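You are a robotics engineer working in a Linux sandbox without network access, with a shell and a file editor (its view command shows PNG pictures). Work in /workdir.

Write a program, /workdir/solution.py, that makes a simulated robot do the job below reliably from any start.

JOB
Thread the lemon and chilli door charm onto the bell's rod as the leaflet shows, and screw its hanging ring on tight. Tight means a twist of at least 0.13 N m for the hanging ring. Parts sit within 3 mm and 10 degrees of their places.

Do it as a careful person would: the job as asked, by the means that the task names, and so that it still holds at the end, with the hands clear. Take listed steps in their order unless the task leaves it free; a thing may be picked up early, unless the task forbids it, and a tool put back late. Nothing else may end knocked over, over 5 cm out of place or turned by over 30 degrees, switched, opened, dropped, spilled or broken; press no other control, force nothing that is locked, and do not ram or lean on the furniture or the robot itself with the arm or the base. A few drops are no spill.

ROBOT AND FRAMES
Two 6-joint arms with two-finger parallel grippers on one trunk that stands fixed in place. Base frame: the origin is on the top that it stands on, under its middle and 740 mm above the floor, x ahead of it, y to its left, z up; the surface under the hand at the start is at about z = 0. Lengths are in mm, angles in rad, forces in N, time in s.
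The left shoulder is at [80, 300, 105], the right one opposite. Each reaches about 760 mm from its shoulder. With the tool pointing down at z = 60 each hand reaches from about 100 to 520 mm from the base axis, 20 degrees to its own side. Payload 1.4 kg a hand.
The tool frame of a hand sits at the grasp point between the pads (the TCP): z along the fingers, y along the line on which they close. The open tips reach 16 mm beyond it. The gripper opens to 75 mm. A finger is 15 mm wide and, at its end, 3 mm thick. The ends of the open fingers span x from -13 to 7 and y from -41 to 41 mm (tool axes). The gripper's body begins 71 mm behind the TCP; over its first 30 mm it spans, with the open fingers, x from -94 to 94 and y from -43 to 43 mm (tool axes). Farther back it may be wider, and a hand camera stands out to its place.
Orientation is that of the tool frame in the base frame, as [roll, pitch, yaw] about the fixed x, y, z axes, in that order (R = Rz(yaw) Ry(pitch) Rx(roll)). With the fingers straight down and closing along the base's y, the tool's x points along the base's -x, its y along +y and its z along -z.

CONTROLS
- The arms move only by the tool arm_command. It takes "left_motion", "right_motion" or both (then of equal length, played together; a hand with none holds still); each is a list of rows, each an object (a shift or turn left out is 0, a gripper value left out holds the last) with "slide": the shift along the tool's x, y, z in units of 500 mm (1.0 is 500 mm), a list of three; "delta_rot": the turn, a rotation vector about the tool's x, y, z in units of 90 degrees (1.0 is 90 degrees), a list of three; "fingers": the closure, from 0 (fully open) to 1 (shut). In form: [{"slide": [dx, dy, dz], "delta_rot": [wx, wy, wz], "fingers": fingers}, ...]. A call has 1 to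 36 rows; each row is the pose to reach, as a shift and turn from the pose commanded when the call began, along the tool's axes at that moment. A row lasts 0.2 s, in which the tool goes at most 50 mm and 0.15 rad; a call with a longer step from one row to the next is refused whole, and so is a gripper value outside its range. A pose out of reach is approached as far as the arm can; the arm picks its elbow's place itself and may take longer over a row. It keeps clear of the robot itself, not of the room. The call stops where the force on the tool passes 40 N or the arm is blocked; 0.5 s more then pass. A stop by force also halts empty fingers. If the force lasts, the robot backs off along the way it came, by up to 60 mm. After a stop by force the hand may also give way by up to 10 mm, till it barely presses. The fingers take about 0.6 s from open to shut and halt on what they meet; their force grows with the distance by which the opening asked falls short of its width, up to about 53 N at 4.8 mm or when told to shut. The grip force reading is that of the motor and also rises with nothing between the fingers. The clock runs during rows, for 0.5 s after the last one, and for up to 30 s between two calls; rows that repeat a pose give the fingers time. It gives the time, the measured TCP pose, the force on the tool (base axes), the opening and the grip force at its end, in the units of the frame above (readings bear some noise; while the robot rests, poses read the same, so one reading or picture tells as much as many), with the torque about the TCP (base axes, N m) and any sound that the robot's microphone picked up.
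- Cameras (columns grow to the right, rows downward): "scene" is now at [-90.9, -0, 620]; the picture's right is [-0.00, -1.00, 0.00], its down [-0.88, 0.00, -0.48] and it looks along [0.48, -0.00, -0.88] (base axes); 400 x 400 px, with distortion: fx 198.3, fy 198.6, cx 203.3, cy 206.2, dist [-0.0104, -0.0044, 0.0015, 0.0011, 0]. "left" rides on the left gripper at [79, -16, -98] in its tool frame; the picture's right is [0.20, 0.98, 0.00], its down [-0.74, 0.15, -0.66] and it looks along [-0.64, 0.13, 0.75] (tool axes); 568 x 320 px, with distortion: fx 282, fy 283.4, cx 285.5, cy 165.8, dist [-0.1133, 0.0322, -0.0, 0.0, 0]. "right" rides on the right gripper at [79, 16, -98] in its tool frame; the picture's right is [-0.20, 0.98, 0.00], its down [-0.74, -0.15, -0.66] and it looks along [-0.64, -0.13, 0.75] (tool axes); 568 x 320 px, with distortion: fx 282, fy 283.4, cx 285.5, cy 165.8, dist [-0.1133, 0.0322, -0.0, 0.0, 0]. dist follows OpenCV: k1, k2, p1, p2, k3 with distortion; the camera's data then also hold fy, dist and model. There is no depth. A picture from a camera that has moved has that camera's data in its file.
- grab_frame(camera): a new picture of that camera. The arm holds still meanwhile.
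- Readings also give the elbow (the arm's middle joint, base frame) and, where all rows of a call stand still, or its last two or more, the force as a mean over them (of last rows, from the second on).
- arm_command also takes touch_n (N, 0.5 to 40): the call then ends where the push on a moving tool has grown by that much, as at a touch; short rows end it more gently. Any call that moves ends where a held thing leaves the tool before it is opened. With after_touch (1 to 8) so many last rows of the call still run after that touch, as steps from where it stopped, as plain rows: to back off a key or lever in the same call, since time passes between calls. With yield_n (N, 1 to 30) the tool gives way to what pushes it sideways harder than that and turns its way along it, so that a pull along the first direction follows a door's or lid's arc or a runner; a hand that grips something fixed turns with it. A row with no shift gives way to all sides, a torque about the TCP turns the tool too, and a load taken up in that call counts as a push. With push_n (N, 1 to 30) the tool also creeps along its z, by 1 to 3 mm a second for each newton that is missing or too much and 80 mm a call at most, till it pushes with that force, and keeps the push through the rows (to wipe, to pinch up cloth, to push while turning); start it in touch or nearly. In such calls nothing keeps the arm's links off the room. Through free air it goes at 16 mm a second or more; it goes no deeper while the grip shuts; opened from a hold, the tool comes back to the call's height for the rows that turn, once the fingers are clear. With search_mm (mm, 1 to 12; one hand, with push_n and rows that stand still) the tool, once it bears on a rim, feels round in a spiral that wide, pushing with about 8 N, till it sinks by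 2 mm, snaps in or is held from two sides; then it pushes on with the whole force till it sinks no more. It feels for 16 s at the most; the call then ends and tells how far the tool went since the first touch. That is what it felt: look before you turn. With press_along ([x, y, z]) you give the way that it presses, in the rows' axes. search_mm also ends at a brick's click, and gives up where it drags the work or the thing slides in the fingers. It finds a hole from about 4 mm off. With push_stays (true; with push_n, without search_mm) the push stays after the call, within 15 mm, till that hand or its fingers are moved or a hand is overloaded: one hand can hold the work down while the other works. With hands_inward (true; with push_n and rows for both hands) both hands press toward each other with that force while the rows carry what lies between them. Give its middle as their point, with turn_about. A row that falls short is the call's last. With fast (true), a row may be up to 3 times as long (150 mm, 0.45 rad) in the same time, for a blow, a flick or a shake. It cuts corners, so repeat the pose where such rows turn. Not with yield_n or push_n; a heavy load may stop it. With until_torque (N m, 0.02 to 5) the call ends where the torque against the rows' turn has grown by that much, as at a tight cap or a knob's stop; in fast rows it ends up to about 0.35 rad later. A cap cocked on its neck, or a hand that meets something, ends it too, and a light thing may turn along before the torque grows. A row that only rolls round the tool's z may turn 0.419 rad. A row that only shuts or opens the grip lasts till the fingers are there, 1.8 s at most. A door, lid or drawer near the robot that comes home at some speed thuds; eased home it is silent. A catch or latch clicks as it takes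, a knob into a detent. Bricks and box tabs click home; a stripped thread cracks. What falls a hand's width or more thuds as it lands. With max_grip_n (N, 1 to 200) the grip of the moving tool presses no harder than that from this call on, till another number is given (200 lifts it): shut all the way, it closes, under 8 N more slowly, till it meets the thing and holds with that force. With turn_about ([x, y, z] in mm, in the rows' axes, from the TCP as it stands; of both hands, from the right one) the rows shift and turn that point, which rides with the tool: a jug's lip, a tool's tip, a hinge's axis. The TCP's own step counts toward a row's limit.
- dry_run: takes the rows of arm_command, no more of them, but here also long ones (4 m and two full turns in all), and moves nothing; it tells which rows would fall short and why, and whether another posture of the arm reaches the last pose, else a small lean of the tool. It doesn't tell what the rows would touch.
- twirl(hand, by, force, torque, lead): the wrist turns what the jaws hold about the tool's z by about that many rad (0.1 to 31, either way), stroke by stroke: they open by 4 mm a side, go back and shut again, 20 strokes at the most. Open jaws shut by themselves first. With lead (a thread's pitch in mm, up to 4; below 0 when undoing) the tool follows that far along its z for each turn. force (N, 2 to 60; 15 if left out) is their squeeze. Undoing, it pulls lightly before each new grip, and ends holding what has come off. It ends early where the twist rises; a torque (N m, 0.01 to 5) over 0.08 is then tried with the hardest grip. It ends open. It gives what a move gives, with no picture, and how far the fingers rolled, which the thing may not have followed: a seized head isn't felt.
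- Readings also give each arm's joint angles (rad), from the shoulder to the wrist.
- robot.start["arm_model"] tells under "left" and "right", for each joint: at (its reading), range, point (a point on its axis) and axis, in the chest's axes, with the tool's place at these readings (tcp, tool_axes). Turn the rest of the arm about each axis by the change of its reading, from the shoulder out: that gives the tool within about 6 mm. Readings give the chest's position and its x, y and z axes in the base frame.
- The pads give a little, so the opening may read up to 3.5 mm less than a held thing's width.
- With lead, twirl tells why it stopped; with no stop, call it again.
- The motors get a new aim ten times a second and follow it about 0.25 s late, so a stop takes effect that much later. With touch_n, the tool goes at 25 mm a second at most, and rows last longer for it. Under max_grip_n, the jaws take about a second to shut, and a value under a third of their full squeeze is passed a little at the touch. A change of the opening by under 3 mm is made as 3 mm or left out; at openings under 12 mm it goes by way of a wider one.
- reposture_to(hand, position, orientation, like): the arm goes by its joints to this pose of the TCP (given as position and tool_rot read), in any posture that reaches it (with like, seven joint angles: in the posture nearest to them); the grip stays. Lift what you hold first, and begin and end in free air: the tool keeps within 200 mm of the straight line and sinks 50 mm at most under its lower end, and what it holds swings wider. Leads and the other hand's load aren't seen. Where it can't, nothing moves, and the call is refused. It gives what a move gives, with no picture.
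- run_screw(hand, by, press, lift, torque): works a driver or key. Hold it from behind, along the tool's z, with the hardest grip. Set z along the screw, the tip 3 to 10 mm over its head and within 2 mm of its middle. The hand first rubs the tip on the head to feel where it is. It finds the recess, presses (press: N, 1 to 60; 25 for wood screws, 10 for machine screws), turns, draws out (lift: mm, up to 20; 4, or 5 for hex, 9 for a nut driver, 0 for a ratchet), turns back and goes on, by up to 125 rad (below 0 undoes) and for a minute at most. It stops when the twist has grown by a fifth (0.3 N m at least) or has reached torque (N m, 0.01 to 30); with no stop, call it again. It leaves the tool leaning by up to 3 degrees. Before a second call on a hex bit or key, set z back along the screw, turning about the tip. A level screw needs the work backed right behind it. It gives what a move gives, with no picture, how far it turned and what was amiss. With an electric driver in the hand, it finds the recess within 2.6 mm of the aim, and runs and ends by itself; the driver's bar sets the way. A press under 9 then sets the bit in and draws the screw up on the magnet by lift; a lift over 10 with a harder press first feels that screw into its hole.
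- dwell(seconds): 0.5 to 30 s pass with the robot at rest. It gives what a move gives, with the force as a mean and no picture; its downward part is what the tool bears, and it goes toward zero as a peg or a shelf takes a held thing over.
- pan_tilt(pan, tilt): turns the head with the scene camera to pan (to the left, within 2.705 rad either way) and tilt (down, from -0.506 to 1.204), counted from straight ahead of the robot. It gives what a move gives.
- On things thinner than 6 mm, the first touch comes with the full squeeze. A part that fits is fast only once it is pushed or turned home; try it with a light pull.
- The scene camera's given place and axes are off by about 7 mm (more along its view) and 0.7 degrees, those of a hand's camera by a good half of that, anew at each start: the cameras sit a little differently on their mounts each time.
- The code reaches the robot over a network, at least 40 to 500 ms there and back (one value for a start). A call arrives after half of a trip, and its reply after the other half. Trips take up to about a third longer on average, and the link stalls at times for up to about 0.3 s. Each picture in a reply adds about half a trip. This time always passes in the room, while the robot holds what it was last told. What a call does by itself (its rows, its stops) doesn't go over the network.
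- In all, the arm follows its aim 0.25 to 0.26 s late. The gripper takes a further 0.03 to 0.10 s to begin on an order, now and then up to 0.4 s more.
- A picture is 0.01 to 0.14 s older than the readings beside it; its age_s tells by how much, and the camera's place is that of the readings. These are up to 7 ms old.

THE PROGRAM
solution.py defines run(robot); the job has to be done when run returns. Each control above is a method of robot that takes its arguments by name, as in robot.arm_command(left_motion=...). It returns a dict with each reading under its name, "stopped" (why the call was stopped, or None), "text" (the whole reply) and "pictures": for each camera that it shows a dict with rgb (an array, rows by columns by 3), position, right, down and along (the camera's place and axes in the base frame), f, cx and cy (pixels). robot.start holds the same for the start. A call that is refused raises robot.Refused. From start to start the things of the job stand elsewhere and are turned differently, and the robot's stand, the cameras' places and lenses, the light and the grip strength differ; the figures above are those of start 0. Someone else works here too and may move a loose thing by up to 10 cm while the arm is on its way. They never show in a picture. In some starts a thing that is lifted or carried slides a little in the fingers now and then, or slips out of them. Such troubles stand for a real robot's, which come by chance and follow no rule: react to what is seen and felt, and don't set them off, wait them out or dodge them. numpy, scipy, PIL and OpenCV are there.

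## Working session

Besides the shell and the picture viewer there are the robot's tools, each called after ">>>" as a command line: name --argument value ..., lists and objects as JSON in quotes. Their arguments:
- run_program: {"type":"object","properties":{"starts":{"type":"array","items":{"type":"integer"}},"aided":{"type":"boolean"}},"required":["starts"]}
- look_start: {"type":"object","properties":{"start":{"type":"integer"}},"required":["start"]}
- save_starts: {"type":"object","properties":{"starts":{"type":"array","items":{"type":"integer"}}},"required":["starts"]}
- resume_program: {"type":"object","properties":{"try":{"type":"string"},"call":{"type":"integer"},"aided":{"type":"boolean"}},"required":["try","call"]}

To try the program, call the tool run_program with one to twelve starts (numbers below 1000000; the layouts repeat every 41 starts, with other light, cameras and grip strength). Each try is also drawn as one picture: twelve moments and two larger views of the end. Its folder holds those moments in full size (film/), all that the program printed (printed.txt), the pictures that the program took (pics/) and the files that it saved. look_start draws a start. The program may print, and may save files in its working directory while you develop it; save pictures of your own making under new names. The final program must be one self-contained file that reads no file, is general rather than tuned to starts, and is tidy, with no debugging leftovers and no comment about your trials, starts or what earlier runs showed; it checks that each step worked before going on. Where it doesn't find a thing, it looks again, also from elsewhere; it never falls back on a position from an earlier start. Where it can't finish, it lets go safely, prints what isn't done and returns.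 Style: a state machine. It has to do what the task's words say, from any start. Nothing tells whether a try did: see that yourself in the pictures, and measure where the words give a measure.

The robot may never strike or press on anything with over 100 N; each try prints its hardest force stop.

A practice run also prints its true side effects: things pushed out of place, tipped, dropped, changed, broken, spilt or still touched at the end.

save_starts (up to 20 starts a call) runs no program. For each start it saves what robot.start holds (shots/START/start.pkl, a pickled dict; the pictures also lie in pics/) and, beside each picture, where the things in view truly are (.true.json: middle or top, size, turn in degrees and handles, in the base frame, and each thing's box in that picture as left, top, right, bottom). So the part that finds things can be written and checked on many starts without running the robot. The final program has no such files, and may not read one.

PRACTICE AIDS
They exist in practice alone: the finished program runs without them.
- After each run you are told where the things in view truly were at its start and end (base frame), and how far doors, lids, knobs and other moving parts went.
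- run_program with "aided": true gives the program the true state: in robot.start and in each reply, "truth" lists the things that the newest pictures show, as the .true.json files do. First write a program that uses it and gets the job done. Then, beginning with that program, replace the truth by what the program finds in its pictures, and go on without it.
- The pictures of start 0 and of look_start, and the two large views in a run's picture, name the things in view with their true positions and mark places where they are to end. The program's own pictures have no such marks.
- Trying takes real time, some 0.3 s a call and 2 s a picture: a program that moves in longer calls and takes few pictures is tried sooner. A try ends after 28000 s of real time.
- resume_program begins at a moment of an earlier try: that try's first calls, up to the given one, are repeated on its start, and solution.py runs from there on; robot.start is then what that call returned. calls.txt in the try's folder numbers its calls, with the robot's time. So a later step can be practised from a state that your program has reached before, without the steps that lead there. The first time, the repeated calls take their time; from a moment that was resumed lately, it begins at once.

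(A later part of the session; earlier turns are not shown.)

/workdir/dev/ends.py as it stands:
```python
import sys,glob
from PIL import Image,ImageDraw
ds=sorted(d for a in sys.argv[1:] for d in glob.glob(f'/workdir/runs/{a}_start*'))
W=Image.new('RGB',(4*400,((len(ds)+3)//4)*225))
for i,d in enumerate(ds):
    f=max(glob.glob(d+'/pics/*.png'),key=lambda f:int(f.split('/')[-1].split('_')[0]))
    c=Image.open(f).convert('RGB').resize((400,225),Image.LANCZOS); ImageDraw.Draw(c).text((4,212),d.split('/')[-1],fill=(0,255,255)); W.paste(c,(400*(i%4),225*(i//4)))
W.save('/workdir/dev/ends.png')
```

>>> run_program --starts '[673,674,675,676,677,678,712,745,750,698,701,686]'

```text
start 673: the program ran to its end; ended at 1490 s after 648 calls; force stops 0; side effects: none; picture: runs/078_start673/film.png
truly, at the start (base frame, mm): coal bead middle [308.0, 283.0, 18.0], turned -96.0 degrees; resin lemon middle [251.0, 170.0, 35.0], turned 51.0 degrees; resin chilli middle [242.0, -158.0, 11.0], turned -84.0 degrees; resin chilli middle [371.0, -159.0, 11.0], turned -95.0 degrees; resin chilli middle [281.0, -161.0, 11.0], turned 86.0 degrees; resin chilli middle [328.0, -159.0, 11.0], turned -86.0 degrees; resin chilli middle [410.0, -161.0, 11.0], turned 94.0 degrees; hanging ring middle [326.0, 329.0, 12.0], turned 174.0 degrees; lemon board middle [292.0, 245.0, 12.0], turned -95.0 degrees; chilli tray middle [326.0, -160.0, 6.0], turned -90.0 degrees; charm leaflet middle [566.0, 169.0, 133.0], turned -88.0 degrees; bell rod middle [286.0, 40.0, 114.0], turned -90.0 degrees; threading block middle [286.0, 40.0, 14.0], turned -90.0 degrees
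truly, at the end (base frame, mm): coal bead middle [287.0, 41.0, 68.0], turned -103.0 degrees; resin lemon middle [287.0, 41.0, 101.0], turned -5.0 degrees; resin chilli middle [289.0, 38.0, 161.0], turned -76.0 degrees; resin chilli middle [285.0, 45.0, 147.0], turned 80.0 degrees; resin chilli middle [288.0, 37.0, 189.0], turned -100.0 degrees; resin chilli middle [284.0, 45.0, 175.0], turned 96.0 degrees; resin chilli middle [288.0, 38.0, 133.0], turned -90.0 degrees; hanging ring middle [287.0, 41.0, 217.0], turned -97.0 degrees; lemon board middle [292.0, 245.0, 12.0], turned -95.0 degrees; chilli tray middle [326.0, -160.0, 6.0], turned -90.0 degrees
PICK: the red chilli is not where it lay
The charm is threaded and its ring is tight.

start 674: the program ran to its end; ended at 1584 s after 685 calls; force stops 0; side effects: none; picture: runs/078_start674/film.png
truly, at the start (base frame, mm): coal bead middle [314.0, 126.0, 18.0], turned -166.0 degrees; resin lemon middle [362.0, 210.0, 35.0], turned 73.0 degrees; resin chilli middle [170.0, -245.0, 9.0], turned -54.0 degrees; resin chilli middle [371.0, -259.0, 11.0], turned -95.0 degrees; resin chilli middle [281.0, -261.0, 11.0], turned 86.0 degrees; resin chilli middle [328.0, -259.0, 11.0], turned -86.0 degrees; resin chilli middle [410.0, -261.0, 11.0], turned 94.0 degrees; hanging ring middle [333.0, 41.0, 6.0], turned -72.0 degrees; chilli tray middle [326.0, -260.0, 6.0], turned -90.0 degrees; lemon board middle [296.0, 140.0, 12.0], turned -90.0 degrees; charm leaflet middle [604.0, -118.0, 133.0], turned -89.0 degrees; bell rod middle [286.0, -60.0, 114.0], turned -90.0 degrees; threading block middle [286.0, -60.0, 14.0], turned -90.0 degrees
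truly, at the end (base frame, mm): coal bead middle [286.0, -61.0, 68.0], turned -167.0 degrees; resin lemon middle [287.0, -60.0, 101.0], turned -47.0 degrees; resin chilli middle [287.0, -64.0, 189.0], turned -100.0 degrees; resin chilli middle [285.0, -56.0, 147.0], turned 76.0 degrees; resin chilli middle [289.0, -63.0, 161.0], turned -79.0 degrees; resin chilli middle [284.0, -57.0, 175.0], turned 93.0 degrees; resin chilli middle [288.0, -64.0, 133.0], turned -94.0 degrees; hanging ring middle [286.0, -60.0, 217.0], turned -94.0 degrees; chilli tray middle [327.0, -260.0, 6.0], turned -90.0 degrees; lemon board middle [296.0, 140.0, 12.0], turned -90.0 degrees
LAY_DOWN: the right arm was stopped: stopped in row 4 (right hand): the held thing left the tool; the commanded pose is now the measured one
The charm is threaded and its ring is tight.

start 675: the program ran to its end; ended at 1557 s after 658 calls; force stops 0; side effects: none; picture: runs/078_start675/film.png
truly, at the start (base frame, mm): coal bead middle [265.0, 179.0, 18.0], turned 81.0 degrees; resin lemon middle [310.0, 270.0, 35.0], turned -99.0 degrees; resin chilli middle [192.0, -158.0, 11.0], turned -84.0 degrees; resin chilli middle [321.0, -159.0, 11.0], turned -95.0 degrees; resin chilli middle [231.0, -161.0, 11.0], turned 86.0 degrees; resin chilli middle [278.0, -159.0, 11.0], turned -86.0 degrees; resin chilli middle [360.0, -161.0, 11.0], turned 94.0 degrees; hanging ring middle [230.0, 296.0, 16.0], turned 89.0 degrees; lemon board middle [241.0, 250.0, 12.0], turned -95.0 degrees; chilli tray middle [276.0, -160.0, 6.0], turned -90.0 degrees; charm leaflet middle [550.0, 106.0, 133.0], turned -93.0 degrees; bell rod middle [236.0, 40.0, 114.0], turned -90.0 degrees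; threading block middle [236.0, 40.0, 14.0], turned -90.0 degrees
truly, at the end (base frame, mm): coal bead middle [237.0, 40.0, 68.0], turned 98.0 degrees; resin lemon middle [237.0, 40.0, 101.0], turned -133.0 degrees; resin chilli middle [238.0, 36.0, 189.0], turned -99.0 degrees; resin chilli middle [235.0, 43.0, 175.0], turned 97.0 degrees; resin chilli middle [239.0, 36.0, 133.0], turned -88.0 degrees; resin chilli middle [236.0, 44.0, 147.0], turned 81.0 degrees; resin chilli middle [240.0, 37.0, 161.0], turned -75.0 degrees; hanging ring middle [237.0, 40.0, 217.0], turned -93.0 degrees; lemon board middle [241.0, 250.0, 12.0], turned -95.0 degrees; chilli tray middle [276.0, -160.0, 6.0], turned -90.0 degrees
The charm is threaded and its ring is tight.

start 676: the program ran to its end; ended at 1622 s after 730 calls; force stops 0; side effects: none; picture: runs/078_start676/film.png
truly, at the start (base frame, mm): resin lemon middle [348.0, 326.0, 35.0], turned -137.0 degrees; resin chilli middle [246.0, -83.0, 11.0], turned 86.0 degrees; resin chilli middle [371.0, -59.0, 11.0], turned -95.0 degrees; resin chilli middle [170.0, -95.0, 7.0], turned -112.0 degrees; resin chilli middle [328.0, -59.0, 11.0], turned -86.0 degrees; resin chilli middle [410.0, -61.0, 11.0], turned 94.0 degrees; hanging ring middle [285.0, 426.0, 9.0], turned 124.0 degrees; lemon board middle [281.0, 328.0, 12.0], turned -87.0 degrees; bell rod middle [286.0, 140.0, 114.0], turned -90.0 degrees; threading block middle [286.0, 140.0, 14.0], turned -90.0 degrees; charm leaflet middle [572.0, 162.0, 133.0], turned -88.0 degrees; chilli tray middle [326.0, -60.0, 6.0], turned -90.0 degrees
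truly, at the end (base frame, mm): resin lemon middle [287.0, 140.0, 101.0], turned -129.0 degrees; resin chilli middle [289.0, 136.0, 189.0], turned -96.0 degrees; resin chilli middle [285.0, 143.0, 175.0], turned 101.0 degrees; resin chilli middle [290.0, 137.0, 161.0], turned -72.0 degrees; resin chilli middle [286.0, 144.0, 147.0], turned 83.0 degrees; resin chilli middle [290.0, 137.0, 133.0], turned -86.0 degrees; hanging ring middle [287.0, 140.0, 217.0], turned -86.0 degrees; lemon board middle [281.0, 328.0, 12.0], turned -87.0 degrees; bell rod middle [287.0, 140.0, 114.0], turned -87.0 degrees; threading block middle [286.0, 140.0, 14.0], turned -90.0 degrees
LINE_UP: the green chilli and the rod don't show as expected
CHECK: the hanging ring is not on the rod
The charm is threaded and its ring is tight.

start 677: the program ran to its end; ended at 1593 s after 695 calls; force stops 0; side effects: none; picture: runs/078_start677/film.png
truly, at the start (base frame, mm): coal bead middle [214.0, 297.0, 18.0], turned 132.0 degrees; resin lemon middle [309.0, 271.0, 35.0], turned -67.0 degrees; resin chilli middle [118.0, -148.0, 7.0], turned 88.0 degrees; resin chilli middle [321.0, -159.0, 11.0], turned -95.0 degrees; resin chilli middle [231.0, -161.0, 11.0], turned 86.0 degrees; resin chilli middle [278.0, -159.0, 11.0], turned -86.0 degrees; resin chilli middle [360.0, -161.0, 11.0], turned 94.0 degrees; hanging ring middle [157.0, 260.0, 12.0], turned -51.0 degrees; lemon board middle [250.0, 244.0, 12.0], turned -85.0 degrees; chilli tray middle [276.0, -160.0, 6.0], turned -90.0 degrees; charm leaflet middle [546.0, 102.0, 133.0], turned -92.0 degrees; bell rod middle [236.0, 40.0, 114.0], turned -90.0 degrees; threading block middle [236.0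, 40.0, 14.0], turned -90.0 degrees
truly, at the end (base frame, mm): coal bead middle [237.0, 40.0, 68.0], turned 3.0 degrees; resin lemon middle [236.0, 40.0, 101.0], turned -69.0 degrees; resin chilli middle [237.0, 36.0, 189.0], turned -99.0 degrees; resin chilli middle [235.0, 44.0, 147.0], turned 78.0 degrees; resin chilli middle [238.0, 36.0, 133.0], turned -92.0 degrees; resin chilli middle [234.0, 43.0, 175.0], turned 95.0 degrees; resin chilli middle [239.0, 37.0, 161.0], turned -77.0 degrees; hanging ring middle [236.0, 40.0, 217.0], turned -92.0 degrees; lemon board middle [250.0, 244.0, 12.0], turned -85.0 degrees; chilli tray middle [277.0, -160.0, 6.0], turned -90.0 degrees
The charm is threaded and its ring is tight.

start 678: the program ran to its end; ended at 1527 s after 689 calls; force stops 0; side effects: none; picture: runs/078_start678/film.png
truly, at the start (base frame, mm): coal bead middle [285.0, 190.0, 18.0], turned 5.0 degrees; resin lemon middle [373.0, 270.0, 35.0], turned 25.0 degrees; resin chilli middle [171.0, -148.0, 7.0], turned 78.0 degrees; resin chilli middle [371.0, -159.0, 11.0], turned -95.0 degrees; resin chilli middle [281.0, -161.0, 11.0], turned 86.0 degrees; resin chilli middle [328.0, -159.0, 11.0], turned -86.0 degrees; resin chilli middle [410.0, -161.0, 11.0], turned 94.0 degrees; hanging ring middle [383.0, 187.0, 16.0], turned -166.0 degrees; lemon board middle [306.0, 237.0, 12.0], turned -86.0 degrees; chilli tray middle [326.0, -160.0, 6.0], turned -90.0 degrees; charm leaflet middle [586.0, -88.0, 133.0], turned -83.0 degrees; bell rod middle [286.0, 40.0, 114.0], turned -90.0 degrees; threading block middle [286.0, 40.0, 14.0], turned -90.0 degrees
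truly, at the end (base frame, mm): coal bead middle [286.0, 41.0, 68.0], turned -26.0 degrees; resin lemon middle [286.0, 42.0, 101.0], turned -68.0 degrees; resin chilli middle [288.0, 37.0, 189.0], turned -98.0 degrees; resin chilli middle [284.0, 45.0, 175.0], turned 95.0 degrees; resin chilli middle [289.0, 38.0, 161.0], turned -77.0 degrees; resin chilli middle [285.0, 45.0, 147.0], turned 78.0 degrees; resin chilli middle [288.0, 37.0, 133.0], turned -92.0 degrees; hanging ring middle [286.0, 41.0, 217.0], turned -97.0 degrees; lemon board middle [306.0, 237.0, 12.0], turned -86.0 degrees; chilli tray middle [326.0, -160.0, 6.0], turned -90.0 degrees
The charm is threaded and its ring is tight.

start 712: the program ran to its end; ended at 1561 s after 693 calls; force stops 0; side effects: none; picture: runs/078_start712/film.png
truly, at the start (base frame, mm): coal bead middle [239.0, 316.0, 18.0], turned 88.0 degrees; resin lemon middle [413.0, 352.0, 22.0], turned -97.0 degrees; resin chilli middle [192.0, -108.0, 11.0], turned -84.0 degrees; resin chilli middle [321.0, -109.0, 11.0], turned -95.0 degrees; resin chilli middle [231.0, -111.0, 11.0], turned 86.0 degrees; resin chilli middle [278.0, -109.0, 11.0], turned -86.0 degrees; resin chilli middle [360.0, -111.0, 11.0], turned 94.0 degrees; hanging ring middle [149.0, 306.0, 14.0], turned -124.0 degrees; lemon board middle [236.0, 284.0, 12.0], turned -78.0 degrees; chilli tray middle [276.0, -110.0, 6.0], turned -90.0 degrees; bell rod middle [236.0, 90.0, 114.0], turned -90.0 degrees; threading block middle [236.0, 90.0, 14.0], turned -90.0 degrees; charm leaflet middle [536.0, -29.0, 133.0], turned -94.0 degrees
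truly, at the end (base frame, mm): coal bead middle [236.0, 90.0, 68.0], turned 76.0 degrees; resin lemon middle [236.0, 90.0, 101.0], turned -177.0 degrees; resin chilli middle [238.0, 86.0, 133.0], turned -90.0 degrees; resin chilli middle [234.0, 93.0, 175.0], turned 97.0 degrees; resin chilli middle [239.0, 87.0, 161.0], turned -76.0 degrees; resin chilli middle [235.0, 94.0, 147.0], turned 80.0 degrees; resin chilli middle [237.0, 86.0, 189.0], turned -99.0 degrees; hanging ring middle [235.0, 90.0, 217.0], turned -92.0 degrees; lemon board middle [236.0, 284.0, 12.0], turned -78.0 degrees; bell rod middle [235.0, 90.0, 114.0], turned -91.0 degrees; chilli tray middle [277.0, -110.0, 6.0], turned -90.0 degrees; threading block middle [236.0, 90.0, 14.0], turned -90.0 degrees
PICK: the fingers did not close on the red chilli
The charm is threaded and its ring is tight.

start 745: the program ran to its end; ended at 1553 s after 713 calls; force stops 0; side effects: none; picture: runs/078_start745/film.png
truly, at the start (base frame, mm): resin chilli middle [242.0, -58.0, 11.0], turned -84.0 degrees; resin chilli middle [371.0, -59.0, 11.0], turned -95.0 degrees; resin chilli middle [281.0, -61.0, 11.0], turned 86.0 degrees; resin chilli middle [328.0, -59.0, 11.0], turned -86.0 degrees; resin chilli middle [410.0, -61.0, 11.0], turned 94.0 degrees; hanging ring middle [213.0, 300.0, 13.0], turned -50.0 degrees; lemon board middle [296.0, 340.0, 12.0], turned -90.0 degrees; bell rod middle [286.0, 140.0, 114.0], turned -90.0 degrees; threading block middle [286.0, 140.0, 14.0], turned -90.0 degrees; charm leaflet middle [566.0, 79.0, 133.0], turned -90.0 degrees; chilli tray middle [326.0, -60.0, 6.0], turned -90.0 degrees
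truly, at the end (base frame, mm): coal bead middle [287.0, 140.0, 68.0], turned -9.0 degrees; resin lemon middle [287.0, 140.0, 101.0], turned 51.0 degrees; resin chilli middle [289.0, 137.0, 161.0], turned -75.0 degrees; resin chilli middle [285.0, 144.0, 147.0], turned 80.0 degrees; resin chilli middle [288.0, 136.0, 189.0], turned -100.0 degrees; resin chilli middle [284.0, 144.0, 175.0], turned 97.0 degrees; resin chilli middle [289.0, 137.0, 133.0], turned -90.0 degrees; hanging ring middle [287.0, 140.0, 217.0], turned 96.0 degrees; lemon board middle [296.0, 340.0, 12.0], turned -90.0 degrees; bell rod middle [287.0, 140.0, 114.0], turned -90.0 degrees; threading block middle [286.0, 140.0, 14.0], turned -90.0 degrees
The charm is threaded and its ring is tight.

start 750: the program ran to its end; ended at 1703 s after 694 calls; force stops 0; side effects: none; picture: runs/078_start750/film.png
truly, at the start (base frame, mm): coal bead middle [251.0, 171.0, 18.0], turned -126.0 degrees; resin lemon middle [440.0, 227.0, 22.0], turned -94.0 degrees; resin chilli middle [127.0, -188.0, 7.0], turned 133.0 degrees; resin chilli middle [320.0, -191.0, 11.0], turned -92.0 degrees; resin chilli middle [231.0, -199.0, 11.0], turned 89.0 degrees; resin chilli middle [278.0, -193.0, 11.0], turned -83.0 degrees; resin chilli middle [359.0, -191.0, 11.0], turned 97.0 degrees; hanging ring middle [313.0, 103.0, 9.0], turned 144.0 degrees; chilli tray middle [276.0, -195.0, 6.0], turned -87.0 degrees; lemon board middle [241.0, 192.0, 12.0], turned -91.0 degrees; charm leaflet middle [547.0, -64.0, 133.0], turned -90.0 degrees; bell rod middle [236.0, -10.0, 114.0], turned -90.0 degrees; threading block middle [236.0, -10.0, 14.0], turned -90.0 degrees
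truly, at the end (base frame, mm): resin lemon middle [238.0, -10.0, 101.0], turned -46.0 degrees; resin chilli middle [239.0, -14.0, 189.0], turned -100.0 degrees; resin chilli middle [236.0, -6.0, 175.0], turned 96.0 degrees; resin chilli middle [241.0, -13.0, 161.0], turned -76.0 degrees; resin chilli middle [237.0, -6.0, 147.0], turned 80.0 degrees; resin chilli middle [240.0, -14.0, 133.0], turned -89.0 degrees; hanging ring middle [237.0, -10.0, 217.0], turned -91.0 degrees; chilli tray middle [276.0, -195.0, 6.0], turned -87.0 degrees; lemon board middle [240.0, 192.0, 12.0], turned -91.0 degrees
The charm is threaded and its ring is tight.

start 698: the program ran to its end; ended at 1698 s after 697 calls; force stops 0; side effects: none; picture: runs/078_start698/film.png
truly, at the start (base frame, mm): coal bead middle [340.0, 339.0, 18.0], turned -5.0 degrees; resin lemon middle [277.0, 304.0, 35.0], turned 74.0 degrees; resin chilli middle [242.0, -108.0, 11.0], turned -84.0 degrees; resin chilli middle [371.0, -109.0, 11.0], turned -95.0 degrees; resin chilli middle [173.0, -214.0, 7.0], turned -61.0 degrees; resin chilli middle [328.0, -109.0, 11.0], turned -86.0 degrees; resin chilli middle [410.0, -111.0, 11.0], turned 94.0 degrees; hanging ring middle [252.0, 211.0, 16.0], turned 88.0 degrees; lemon board middle [273.0, 294.0, 12.0], turned -92.0 degrees; chilli tray middle [326.0, -110.0, 6.0], turned -90.0 degrees; charm leaflet middle [604.0, 154.0, 133.0], turned -88.0 degrees; bell rod middle [286.0, 90.0, 114.0], turned -90.0 degrees; threading block middle [286.0, 90.0, 14.0], turned -90.0 degrees
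truly, at the end (base frame, mm): coal bead middle [287.0, 90.0, 68.0], turned -129.0 degrees; resin lemon middle [287.0, 91.0, 101.0], turned 4.0 degrees; resin chilli middle [290.0, 88.0, 161.0], turned -75.0 degrees; resin chilli middle [285.0, 94.0, 175.0], turned 95.0 degrees; resin chilli middle [289.0, 87.0, 133.0], turned -90.0 degrees; resin chilli middle [286.0, 95.0, 147.0], turned 79.0 degrees; resin chilli middle [288.0, 86.0, 189.0], turned -102.0 degrees; hanging ring middle [287.0, 90.0, 217.0], turned -88.0 degrees; lemon board middle [273.0, 294.0, 12.0], turned -92.0 degrees; chilli tray middle [327.0, -110.0, 6.0], turned -90.0 degrees; bell rod middle [287.0, 90.0, 114.0], turned -90.0 degrees; threading block middle [286.0, 90.0, 14.0], turned -90.0 degrees
The charm is threaded and its ring is tight.

start 701: the program ran to its end; ended at 1583 s after 662 calls; force stops 0; side effects: none; picture: runs/078_start701/film.png
truly, at the start (base frame, mm): coal bead middle [374.0, 258.0, 18.0], turned -134.0 degrees; resin lemon middle [244.0, 307.0, 35.0], turned 73.0 degrees; resin chilli middle [242.0, -158.0, 11.0], turned -84.0 degrees; resin chilli middle [371.0, -159.0, 11.0], turned -95.0 degrees; resin chilli middle [281.0, -161.0, 11.0], turned 86.0 degrees; resin chilli middle [328.0, -159.0, 11.0], turned -86.0 degrees; resin chilli middle [410.0, -161.0, 11.0], turned 94.0 degrees; hanging ring middle [241.0, 229.0, 9.0], turned -169.0 degrees; lemon board middle [322.0, 263.0, 12.0], turned -73.0 degrees; chilli tray middle [326.0, -160.0, 6.0], turned -90.0 degrees; charm leaflet middle [564.0, 99.0, 133.0], turned -90.0 degrees; bell rod middle [286.0, 40.0, 114.0], turned -90.0 degrees; threading block middle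 [286.0, 40.0, 14.0], turned -90.0 degrees
truly, at the end (base frame, mm): resin lemon middle [287.0, 41.0, 101.0], turned -30.0 degrees; resin chilli middle [289.0, 37.0, 161.0], turned -77.0 degrees; resin chilli middle [285.0, 44.0, 175.0], turned 94.0 degrees; resin chilli middle [288.0, 37.0, 133.0], turned -92.0 degrees; resin chilli middle [286.0, 44.0, 147.0], turned 77.0 degrees; resin chilli middle [287.0, 36.0, 189.0], turned -100.0 degrees; hanging ring middle [286.0, 40.0, 217.0], turned -97.0 degrees; lemon board middle [322.0, 263.0, 12.0], turned -73.0 degrees; chilli tray middle [326.0, -160.0, 6.0], turned -90.0 degrees
The charm is threaded and its ring is tight.

start 686: the program ran to its end; ended at 1506 s after 676 calls; force stops 0; side effects: none; picture: runs/078_start686/film.png
truly, at the start (base frame, mm): coal bead middle [377.0, 173.0, 18.0], turned 165.0 degrees; resin lemon middle [306.0, 187.0, 35.0], turned 10.0 degrees; resin chilli middle [265.0, -225.0, 11.0], turned 70.0 degrees; resin chilli middle [371.0, -209.0, 11.0], turned -95.0 degrees; resin chilli middle [166.0, -184.0, 7.0], turned 120.0 degrees; resin chilli middle [328.0, -209.0, 11.0], turned -86.0 degrees; resin chilli middle [410.0, -211.0, 11.0], turned 94.0 degrees; hanging ring middle [261.0, 113.0, 11.0], turned 138.0 degrees; chilli tray middle [326.0, -210.0, 6.0], turned -90.0 degrees; lemon board middle [287.0, 213.0, 12.0], turned -76.0 degrees; charm leaflet middle [586.0, -72.0, 133.0], turned -95.0 degrees; bell rod middle [286.0, -10.0, 114.0], turned -90.0 degrees; threading block middle [286.0, -10.0, 14.0], turned -90.0 degrees
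truly, at the end (base frame, mm): coal bead middle [286.0, -10.0, 68.0], turned -176.0 degrees; resin lemon middle [287.0, -10.0, 101.0], turned 74.0 degrees; resin chilli middle [289.0, -13.0, 133.0], turned -90.0 degrees; resin chilli middle [286.0, -6.0, 147.0], turned 79.0 degrees; resin chilli middle [288.0, -13.0, 189.0], turned -99.0 degrees; resin chilli middle [285.0, -6.0, 175.0], turned 95.0 degrees; resin chilli middle [290.0, -13.0, 161.0], turned -76.0 degrees; hanging ring middle [287.0, -10.0, 217.0], turned -97.0 degrees; lemon board middle [287.0, 213.0, 12.0], turned -76.0 degrees; chilli tray middle [326.0, -210.0, 6.0], turned -90.0 degrees
FIND: the hanging ring could not be measured
FIND: the hanging ring could not be measured
The charm is threaded and its ring is tight.
```

```bash
cd /workdir; python dev/ends.py 078; cat dev/m2.py; ls runs/078_start676/pics/*.png | wc -l; grep -n "grab_frame" runs/078_start676/calls.txt | sed -n 125,175p | cut -c1-70 | tr '\n' ';'; ls runs/078_start676/pics | grep png | sed -n 120,180p | tr '\n' ' '
```

```text
import sys,glob,cv2,numpy as np,os
d,a,b=sys.argv[1],int(sys.argv[2]),int(sys.argv[3]); sc=float(sys.argv[4]) if len(sys.argv)>4 else .55
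fs=[f for f in sorted(glob.glob(f'{d}/pics/*_*.png')) if a<=int(os.path.basename(f).split('_')[0])<=b and 'scene' not in f]
ims=[]
for f in fs:
    im=cv2.resize(cv2.imread(f)[::-1,::-1],None,fx=sc,fy=sc,interpolation=cv2.INTER_AREA); cv2.putText(im,os.path.basename(f)[:5],(3,14),0,.5,(0,0,255),1); ims.append(im)
c=int(1600/ims[0].shape[1]); ims+=[ims[0]*0]*(-len(ims)%c)
cv2.imwrite('dev/m.png',np.vstack([np.hstack(ims[i:i+c]) for i in range(0,len(ims),c)]))
227
366:366 962.2 s grab_frame;370:370 973.8 s grab_frame;371:371 974.1 s grab_frame;373:373 977.4 s grab_frame;374:374 977.7 s grab_frame;376:376 981.0 s grab_frame;377:377 981.3 s grab_frame;400:400 1033.7 s grab_frame;402:402 1040.3 s grab_frame;404:404 1044.4 s grab_frame;406:406 1049.5 s grab_frame;408:408 1054.3 s grab_frame;411:411 1064.8 s grab_frame;416:416 1086.2 s grab_frame;421:421 1098.5 s grab_frame;424:424 1110.8 s grab_frame;427:427 1119.0 s grab_frame;428:428 1119.3 s grab_frame;430:430 1122.6 s grab_frame;431:431 1123.0 s grab_frame;433:433 1126.4 s grab_frame;434:434 1126.7 s grab_frame;436:436 1130.0 s grab_frame;437:437 1130.3 s grab_frame;444:444 1148.0 s grab_frame;446:446 1152.0 s grab_frame;448:448 1156.5 s grab_frame;450:450 1160.9 s grab_frame;454:454 1167.8 s grab_frame;456:456 1170.5 s grab_frame;458:458 1173.1 s grab_frame;466:466 1187.1 s grab_frame;468:468 1189.7 s grab_frame;470:470 1192.4 s grab_frame;478:478 1206.6 s grab_frame;480:480 1209.2 s grab_frame;482:482 1211.9 s grab_frame;490:490 1225.8 s grab_frame;492:492 1228.4 s grab_frame;494:494 1231.1 s grab_frame;502:502 1245.2 s grab_frame;504:504 1247.9 s grab_frame;506:506 1250.5 s grab_frame;514:514 1264.4 s grab_frame;516:516 1267.0 s grab_frame;518:518 1269.7 s grab_frame;526:526 1284.1 s grab_frame;528:528 1286.8 s grab_frame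;530:530 1289.4 s grab_frame;538:538 1303.8 s grab_frame;540:540 1306.5 s grab_frame;389_left.png 391_right.png 392_left.png 399_right.png 403_left.png 406_left.png 409_left.png 414_left.png 417_left.png 421_left.png 422_right.png 424_left.png 425_right.png 428_left.png 429_right.png 453_left.png 455_left.png 457_left.png 459_left.png 461_left.png 464_left.png 469_right.png 475_right.png 478_right.png 481_right.png 482_left.png 484_right.png 485_left.png 487_right.png 488_left.png 490_right.png 491_left.png 498_right.png 501_right.png 503_right.png 505_right.png 509_right.png 511_right.png 513_right.png 521_right.png 523_right.png 525_right.png 533_right.png 535_right.png 537_right.png 546_right.png 548_right.png 550_right.png 558_right.png 560_right.png 562_right.png 570_right.png 572_right.png 574_right.png 583_right.png 585_right.png 587_right.png 595_right.png 597_right.png 599_right.png 607_right.png 
```

View /workdir/dev/ends.png

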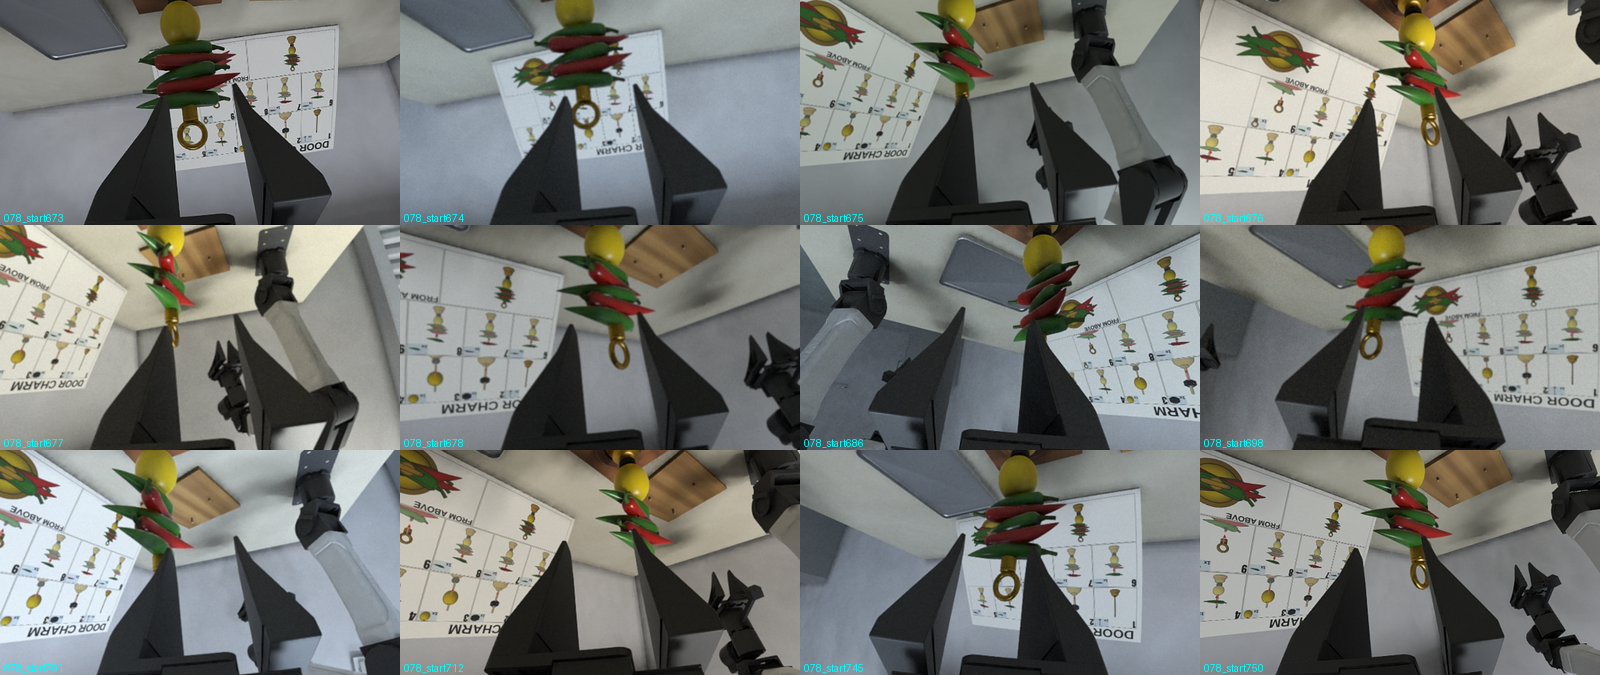

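```bash
cd /workdir && python dev/m2.py runs/078_start676 417 475 0.7; sed -n 377,401p runs/078_start676/calls.txt | cut -c1-150
```

```text
377 981.3 s grab_frame
378 983.0 s arm_command
379 986.0 s arm_command
380 987.1 s arm_command
381 990.0 s arm_command
382 991.5 s arm_command
383 994.5 s arm_command
384 995.7 s arm_command
385 998.8 s arm_command
386 1000.3 s arm_command
387 1003.2 s arm_command
388 1004.4 s arm_command
389 1007.3 s arm_command
390 1008.8 s arm_command
391 1011.7 s arm_command
392 1012.8 s arm_command
393 1015.7 s arm_command
394 1017.2 s arm_command
395 1018.4 s arm_command
396 1019.5 s arm_command
397 1023.4 s arm_command
398 1027.1 s arm_command
399 1033.5 s arm_command
400 1033.7 s grab_frame
401 1040.1 s arm_command
```

View /workdir/dev/m.png

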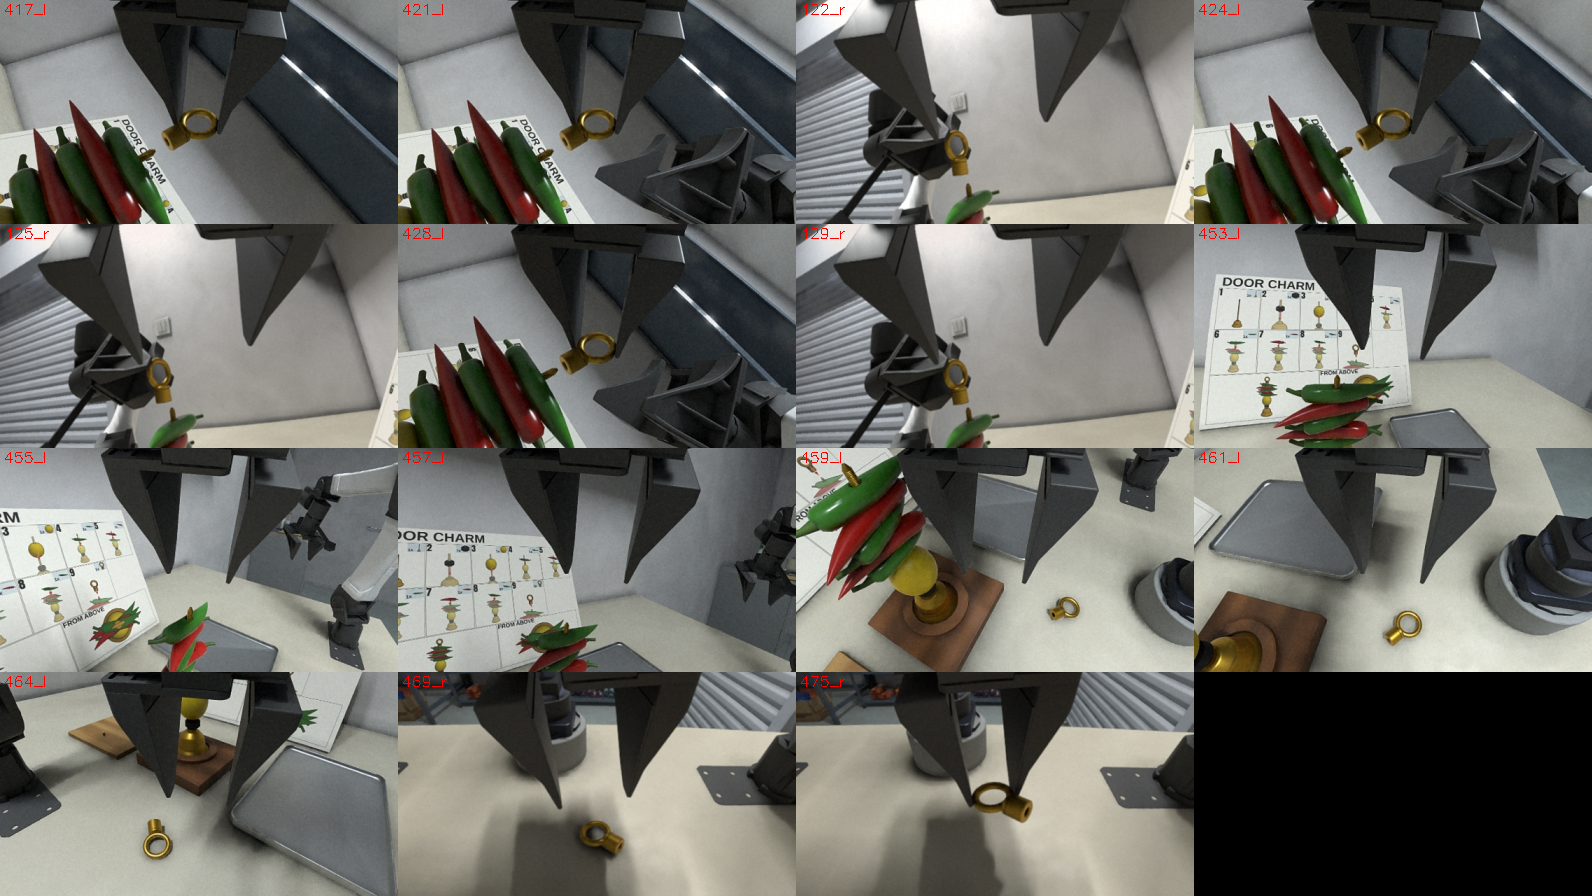

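```bash
cd /workdir && grep -n "    def line_up(self, arm" -A95 solution.py
```

```text
2289:    def line_up(self, arm, descent):
2290-        """Bring the part's hole right over the rod's tip."""
2291-        rig, kind = self.rig, arm.load.kind
2292-        tool = self.over_rod(arm, descent.top)
2293-        # A chilli first waits beside the rod, where it does not hide it.
2294-        asides = np.outer([-24, 24], descent.top[:3, 1]) if kind in CHILLIES else [4 * Z]
2295-        q = arm.solve(shifted(tool, np.vstack([asides, 0 * Z])))
2296-        rig.travel(arm, q[np.argmax(np.minimum(arm.leeway(q), LEEWAY))])
2297-        self.measure_grasp(arm)
2298-        self.post_watcher(arm, shifted(tool, np.linspace(0, -descent.depth, 3)[:, None] * Z))
2299-        self.sight_on_rod(arm, 2.5)
2300-        for gain in (1, 1, 0.7, 0.6, 0.5, 0.5, 0.5):
2301-            step = gain * step_between(arm.tool(), self.over_rod(arm, descent.top))
2302-            arrived = rig.glide(arm, nudged(rig.aimed_at(arm), step), mm=8, shake=0.9)
2303-            if not arrived or norm(place(arm.aim - arm.read)) > MOST_LAG:
2304-                raise Setback(f"the {arm.name} hand is held back over the rod")
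2305-            held = self.sight_on_rod(arm, 0.6)
2306-            miss = mapped(held, -kind.half * Z) - mapped(self.room.rod, ROD_TOP * Z)
2307-            upright = angle_between(held[:3, 2], Z) < 2.5 * DEG
2308-            if upright and norm(miss[:2]) < (0.6 if kind is RING else 1.1):
2309-                return
2310-        if norm(miss[:2]) > 1.3:
2311-            raise Setback(f"the {kind.name} could not be lined up with the rod")
2312-
2313-    def lower(self, arm, goal, wiggles=2):
2314-        """Slide the held part down the rod.  Returns whether the hand got down to the goal."""
2315-        for shake in [0.0] + wiggles * [np.array([1.8, 1.8, 0])]:
2316-            if not self.rig.glide(arm, goal, mm=4, shake=shake):
2317-                return False
2318-            lag = place(arm.tool() - goal)
2319-            if norm(lag[:2]) > MOST_LAG:
2320-                raise Setback(f"the {arm.name} hand strays from its way down the rod")
2321-            if lag[2] < 4:
2322-                return True
2323-        return False
2324-
2325-    def thread(self, arm, descent):
2326-        """Lower the lined-up part down the rod, and let go of it."""
2327-        rig, part, lined_up = self.rig, arm.load, self.rig.aimed_at(arm)
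2328-        to_seat = (lined_up @ arm.grasp)[2, 3] - STEPS[len(self.room.threaded)].seat
2329-        depth = min(descent.depth, to_seat - 1)
2330-        for offset in PECKS:
2331-            top = shifted(lined_up, axes(descent.top) @ offset)
2332-            if offset.any():
2333-                rig.glide(arm, top, shake=0.9)
2334-            arm.way_out = [top]
2335-            self.check_load(arm)
2336-            if self.lower(arm, shifted(top, -min(depth, TIP_GAP + 8) * Z), 1):
2337-                break
2338-            self.check_load(arm)
2339-            rig.withdraw(arm)
2340-        else:
2341-            raise Setback(f"the {part.kind.name} did not go over the rod's tip")
2342-        if depth > TIP_GAP + 8:
2343-            self.lower(arm, shifted(top, -depth * Z))
2344-        rig.set_opening(arm, arm.held_width + LET_GO + 1)
2345-        self.hand_over_to_rod(arm)
2346-        rig.withdraw(arm)
2347-
2348-    def hand_over_to_rod(self, arm):
2349-        """Note that the part which was held should now sit on the rod."""
2350-        part, arm.load = arm.load, None
2351-        yaw = self.room.yaw_of(arm.tool() @ arm.grasp)
2352-        part.pose = self.room.on_rod(STEPS[len(self.room.threaded)].seat, yaw)
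2353-        self.room.threaded.append(part)
2354-
2355-    def push_down(self, reach):
2356-        """Take a part that is stuck on the rod, and slide it down."""
2357-        rig, arm = self.rig, reach.arm
2358-        above, taken, seated = reach.way
2359-        rig.park(self.room.other(arm))
2360-        rig.set_opening(arm, reach.opening)
2361-        rig.travel(arm, arm.solve(above))
2362-        arm.way_out = [above]
2363-        if not self.lower(arm, taken, 0):
2364-            raise Setback(f"the {arm.name} hand was stopped on its way down")
2365-        rig.grip(arm)
2366-        try:
2367-            self.lower(arm, seated)
2368-        finally:
2369-            rig.set_opening(arm, reach.opening)
2370-        rig.withdraw(arm)
2371-
2372-    def nudge(self, arm, way):
2373-        """Push a threaded chilli round; the way's last two poses lead off it."""
2374-        rig = self.rig
2375-        rig.park(self.room.other(arm))
2376-        rig.grip(arm)
2377-        rig.travel(arm, arm.solve(way[0]))
2378-        arm.way_out = [way[1], way[0]]
2379-        if not (rig.glide(arm, way[1], mm=6, shake=0.9) and rig.glide(arm, *way[2:-2], mm=3)):
2380-            raise Setback(f"the {arm.name} hand was stopped on its way to the chilli")
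2381-        arm.way_out = list(way[-2:])
2382-        rig.withdraw(arm)
2383-        rig.set_opening(arm, FULL_OPENING)
2384-
```

```bash
cd /workdir && cmp solution.py runs/078_start686/solution.py && cmp solution.py runs/073_start638/solution.py && echo "same file as tested"; grep -n "^import\|^from" solution.py; grep -n -i "open(\|truth\|pickle\|RESUME\|imwrite\|np.load" solution.py; for r in 073 074 076 078; do grep -c "held thing left" runs/${r}_*/printed.txt | grep -v ":0"; done; echo; cat runs/07[3468]_*/printed.txt | sed 's/in row [0-9]*//; s/left\|right//g' | cut -c1-90 | sort | uniq -c | sort -rn
```

```text
same file as tested
9:import contextlib
10:import enum
11:import functools
12:import itertools
13:import re
14:from collections import namedtuple
15:from dataclasses import dataclass
17:import cv2
18:import numpy as np
19:from scipy.linalg import block_diag
20:from scipy.optimize import least_squares
21:from scipy.spatial.distance import cdist
22:from scipy.spatial.transform import Rotation
runs/073_start638/printed.txt:1
runs/074_start651/printed.txt:3
runs/074_start655/printed.txt:1
runs/074_start659/printed.txt:1
runs/076_start661/printed.txt:1
runs/078_start674/printed.txt:1

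     48 The charm is threaded and its ring is tight.
     10 FIND: the hanging ring could not be measured
      7 PICK: the  arm was stopped: stopped  ( hand): the held thing  the tool; the commanded pose
      5 FIND: the lemon could not be measured
      4 PICK: the fingers did not close on the hanging ring
      4 PICK: the coal bead is not where it lay
      4 LINE_UP: a straight move is out of the  arm's reach
      3 PICK: the red chilli is not where it lay
      2 PICK: the green chilli is not where it lay
      1 PICK: the fingers met something on their way to the green chilli
      1 PICK: the fingers did not close on the red chilli
      1 PICK: the fingers did not close on the green chilli
      1 PICK: the fingers did not close on the coal bead
      1 LINE_UP: the hanging ring and the rod don't show as expected
      1 LINE_UP: the green chilli and the rod don't show as expected
      1 LAY_DOWN: the  arm was stopped: stopped  ( hand): the held thing  the tool; the commanded 
      1 FIND: the red chilli could not be measured
      1 FIND: the green chilli could not be measured
      1 CHECK: the hanging ring is not on the rod
```

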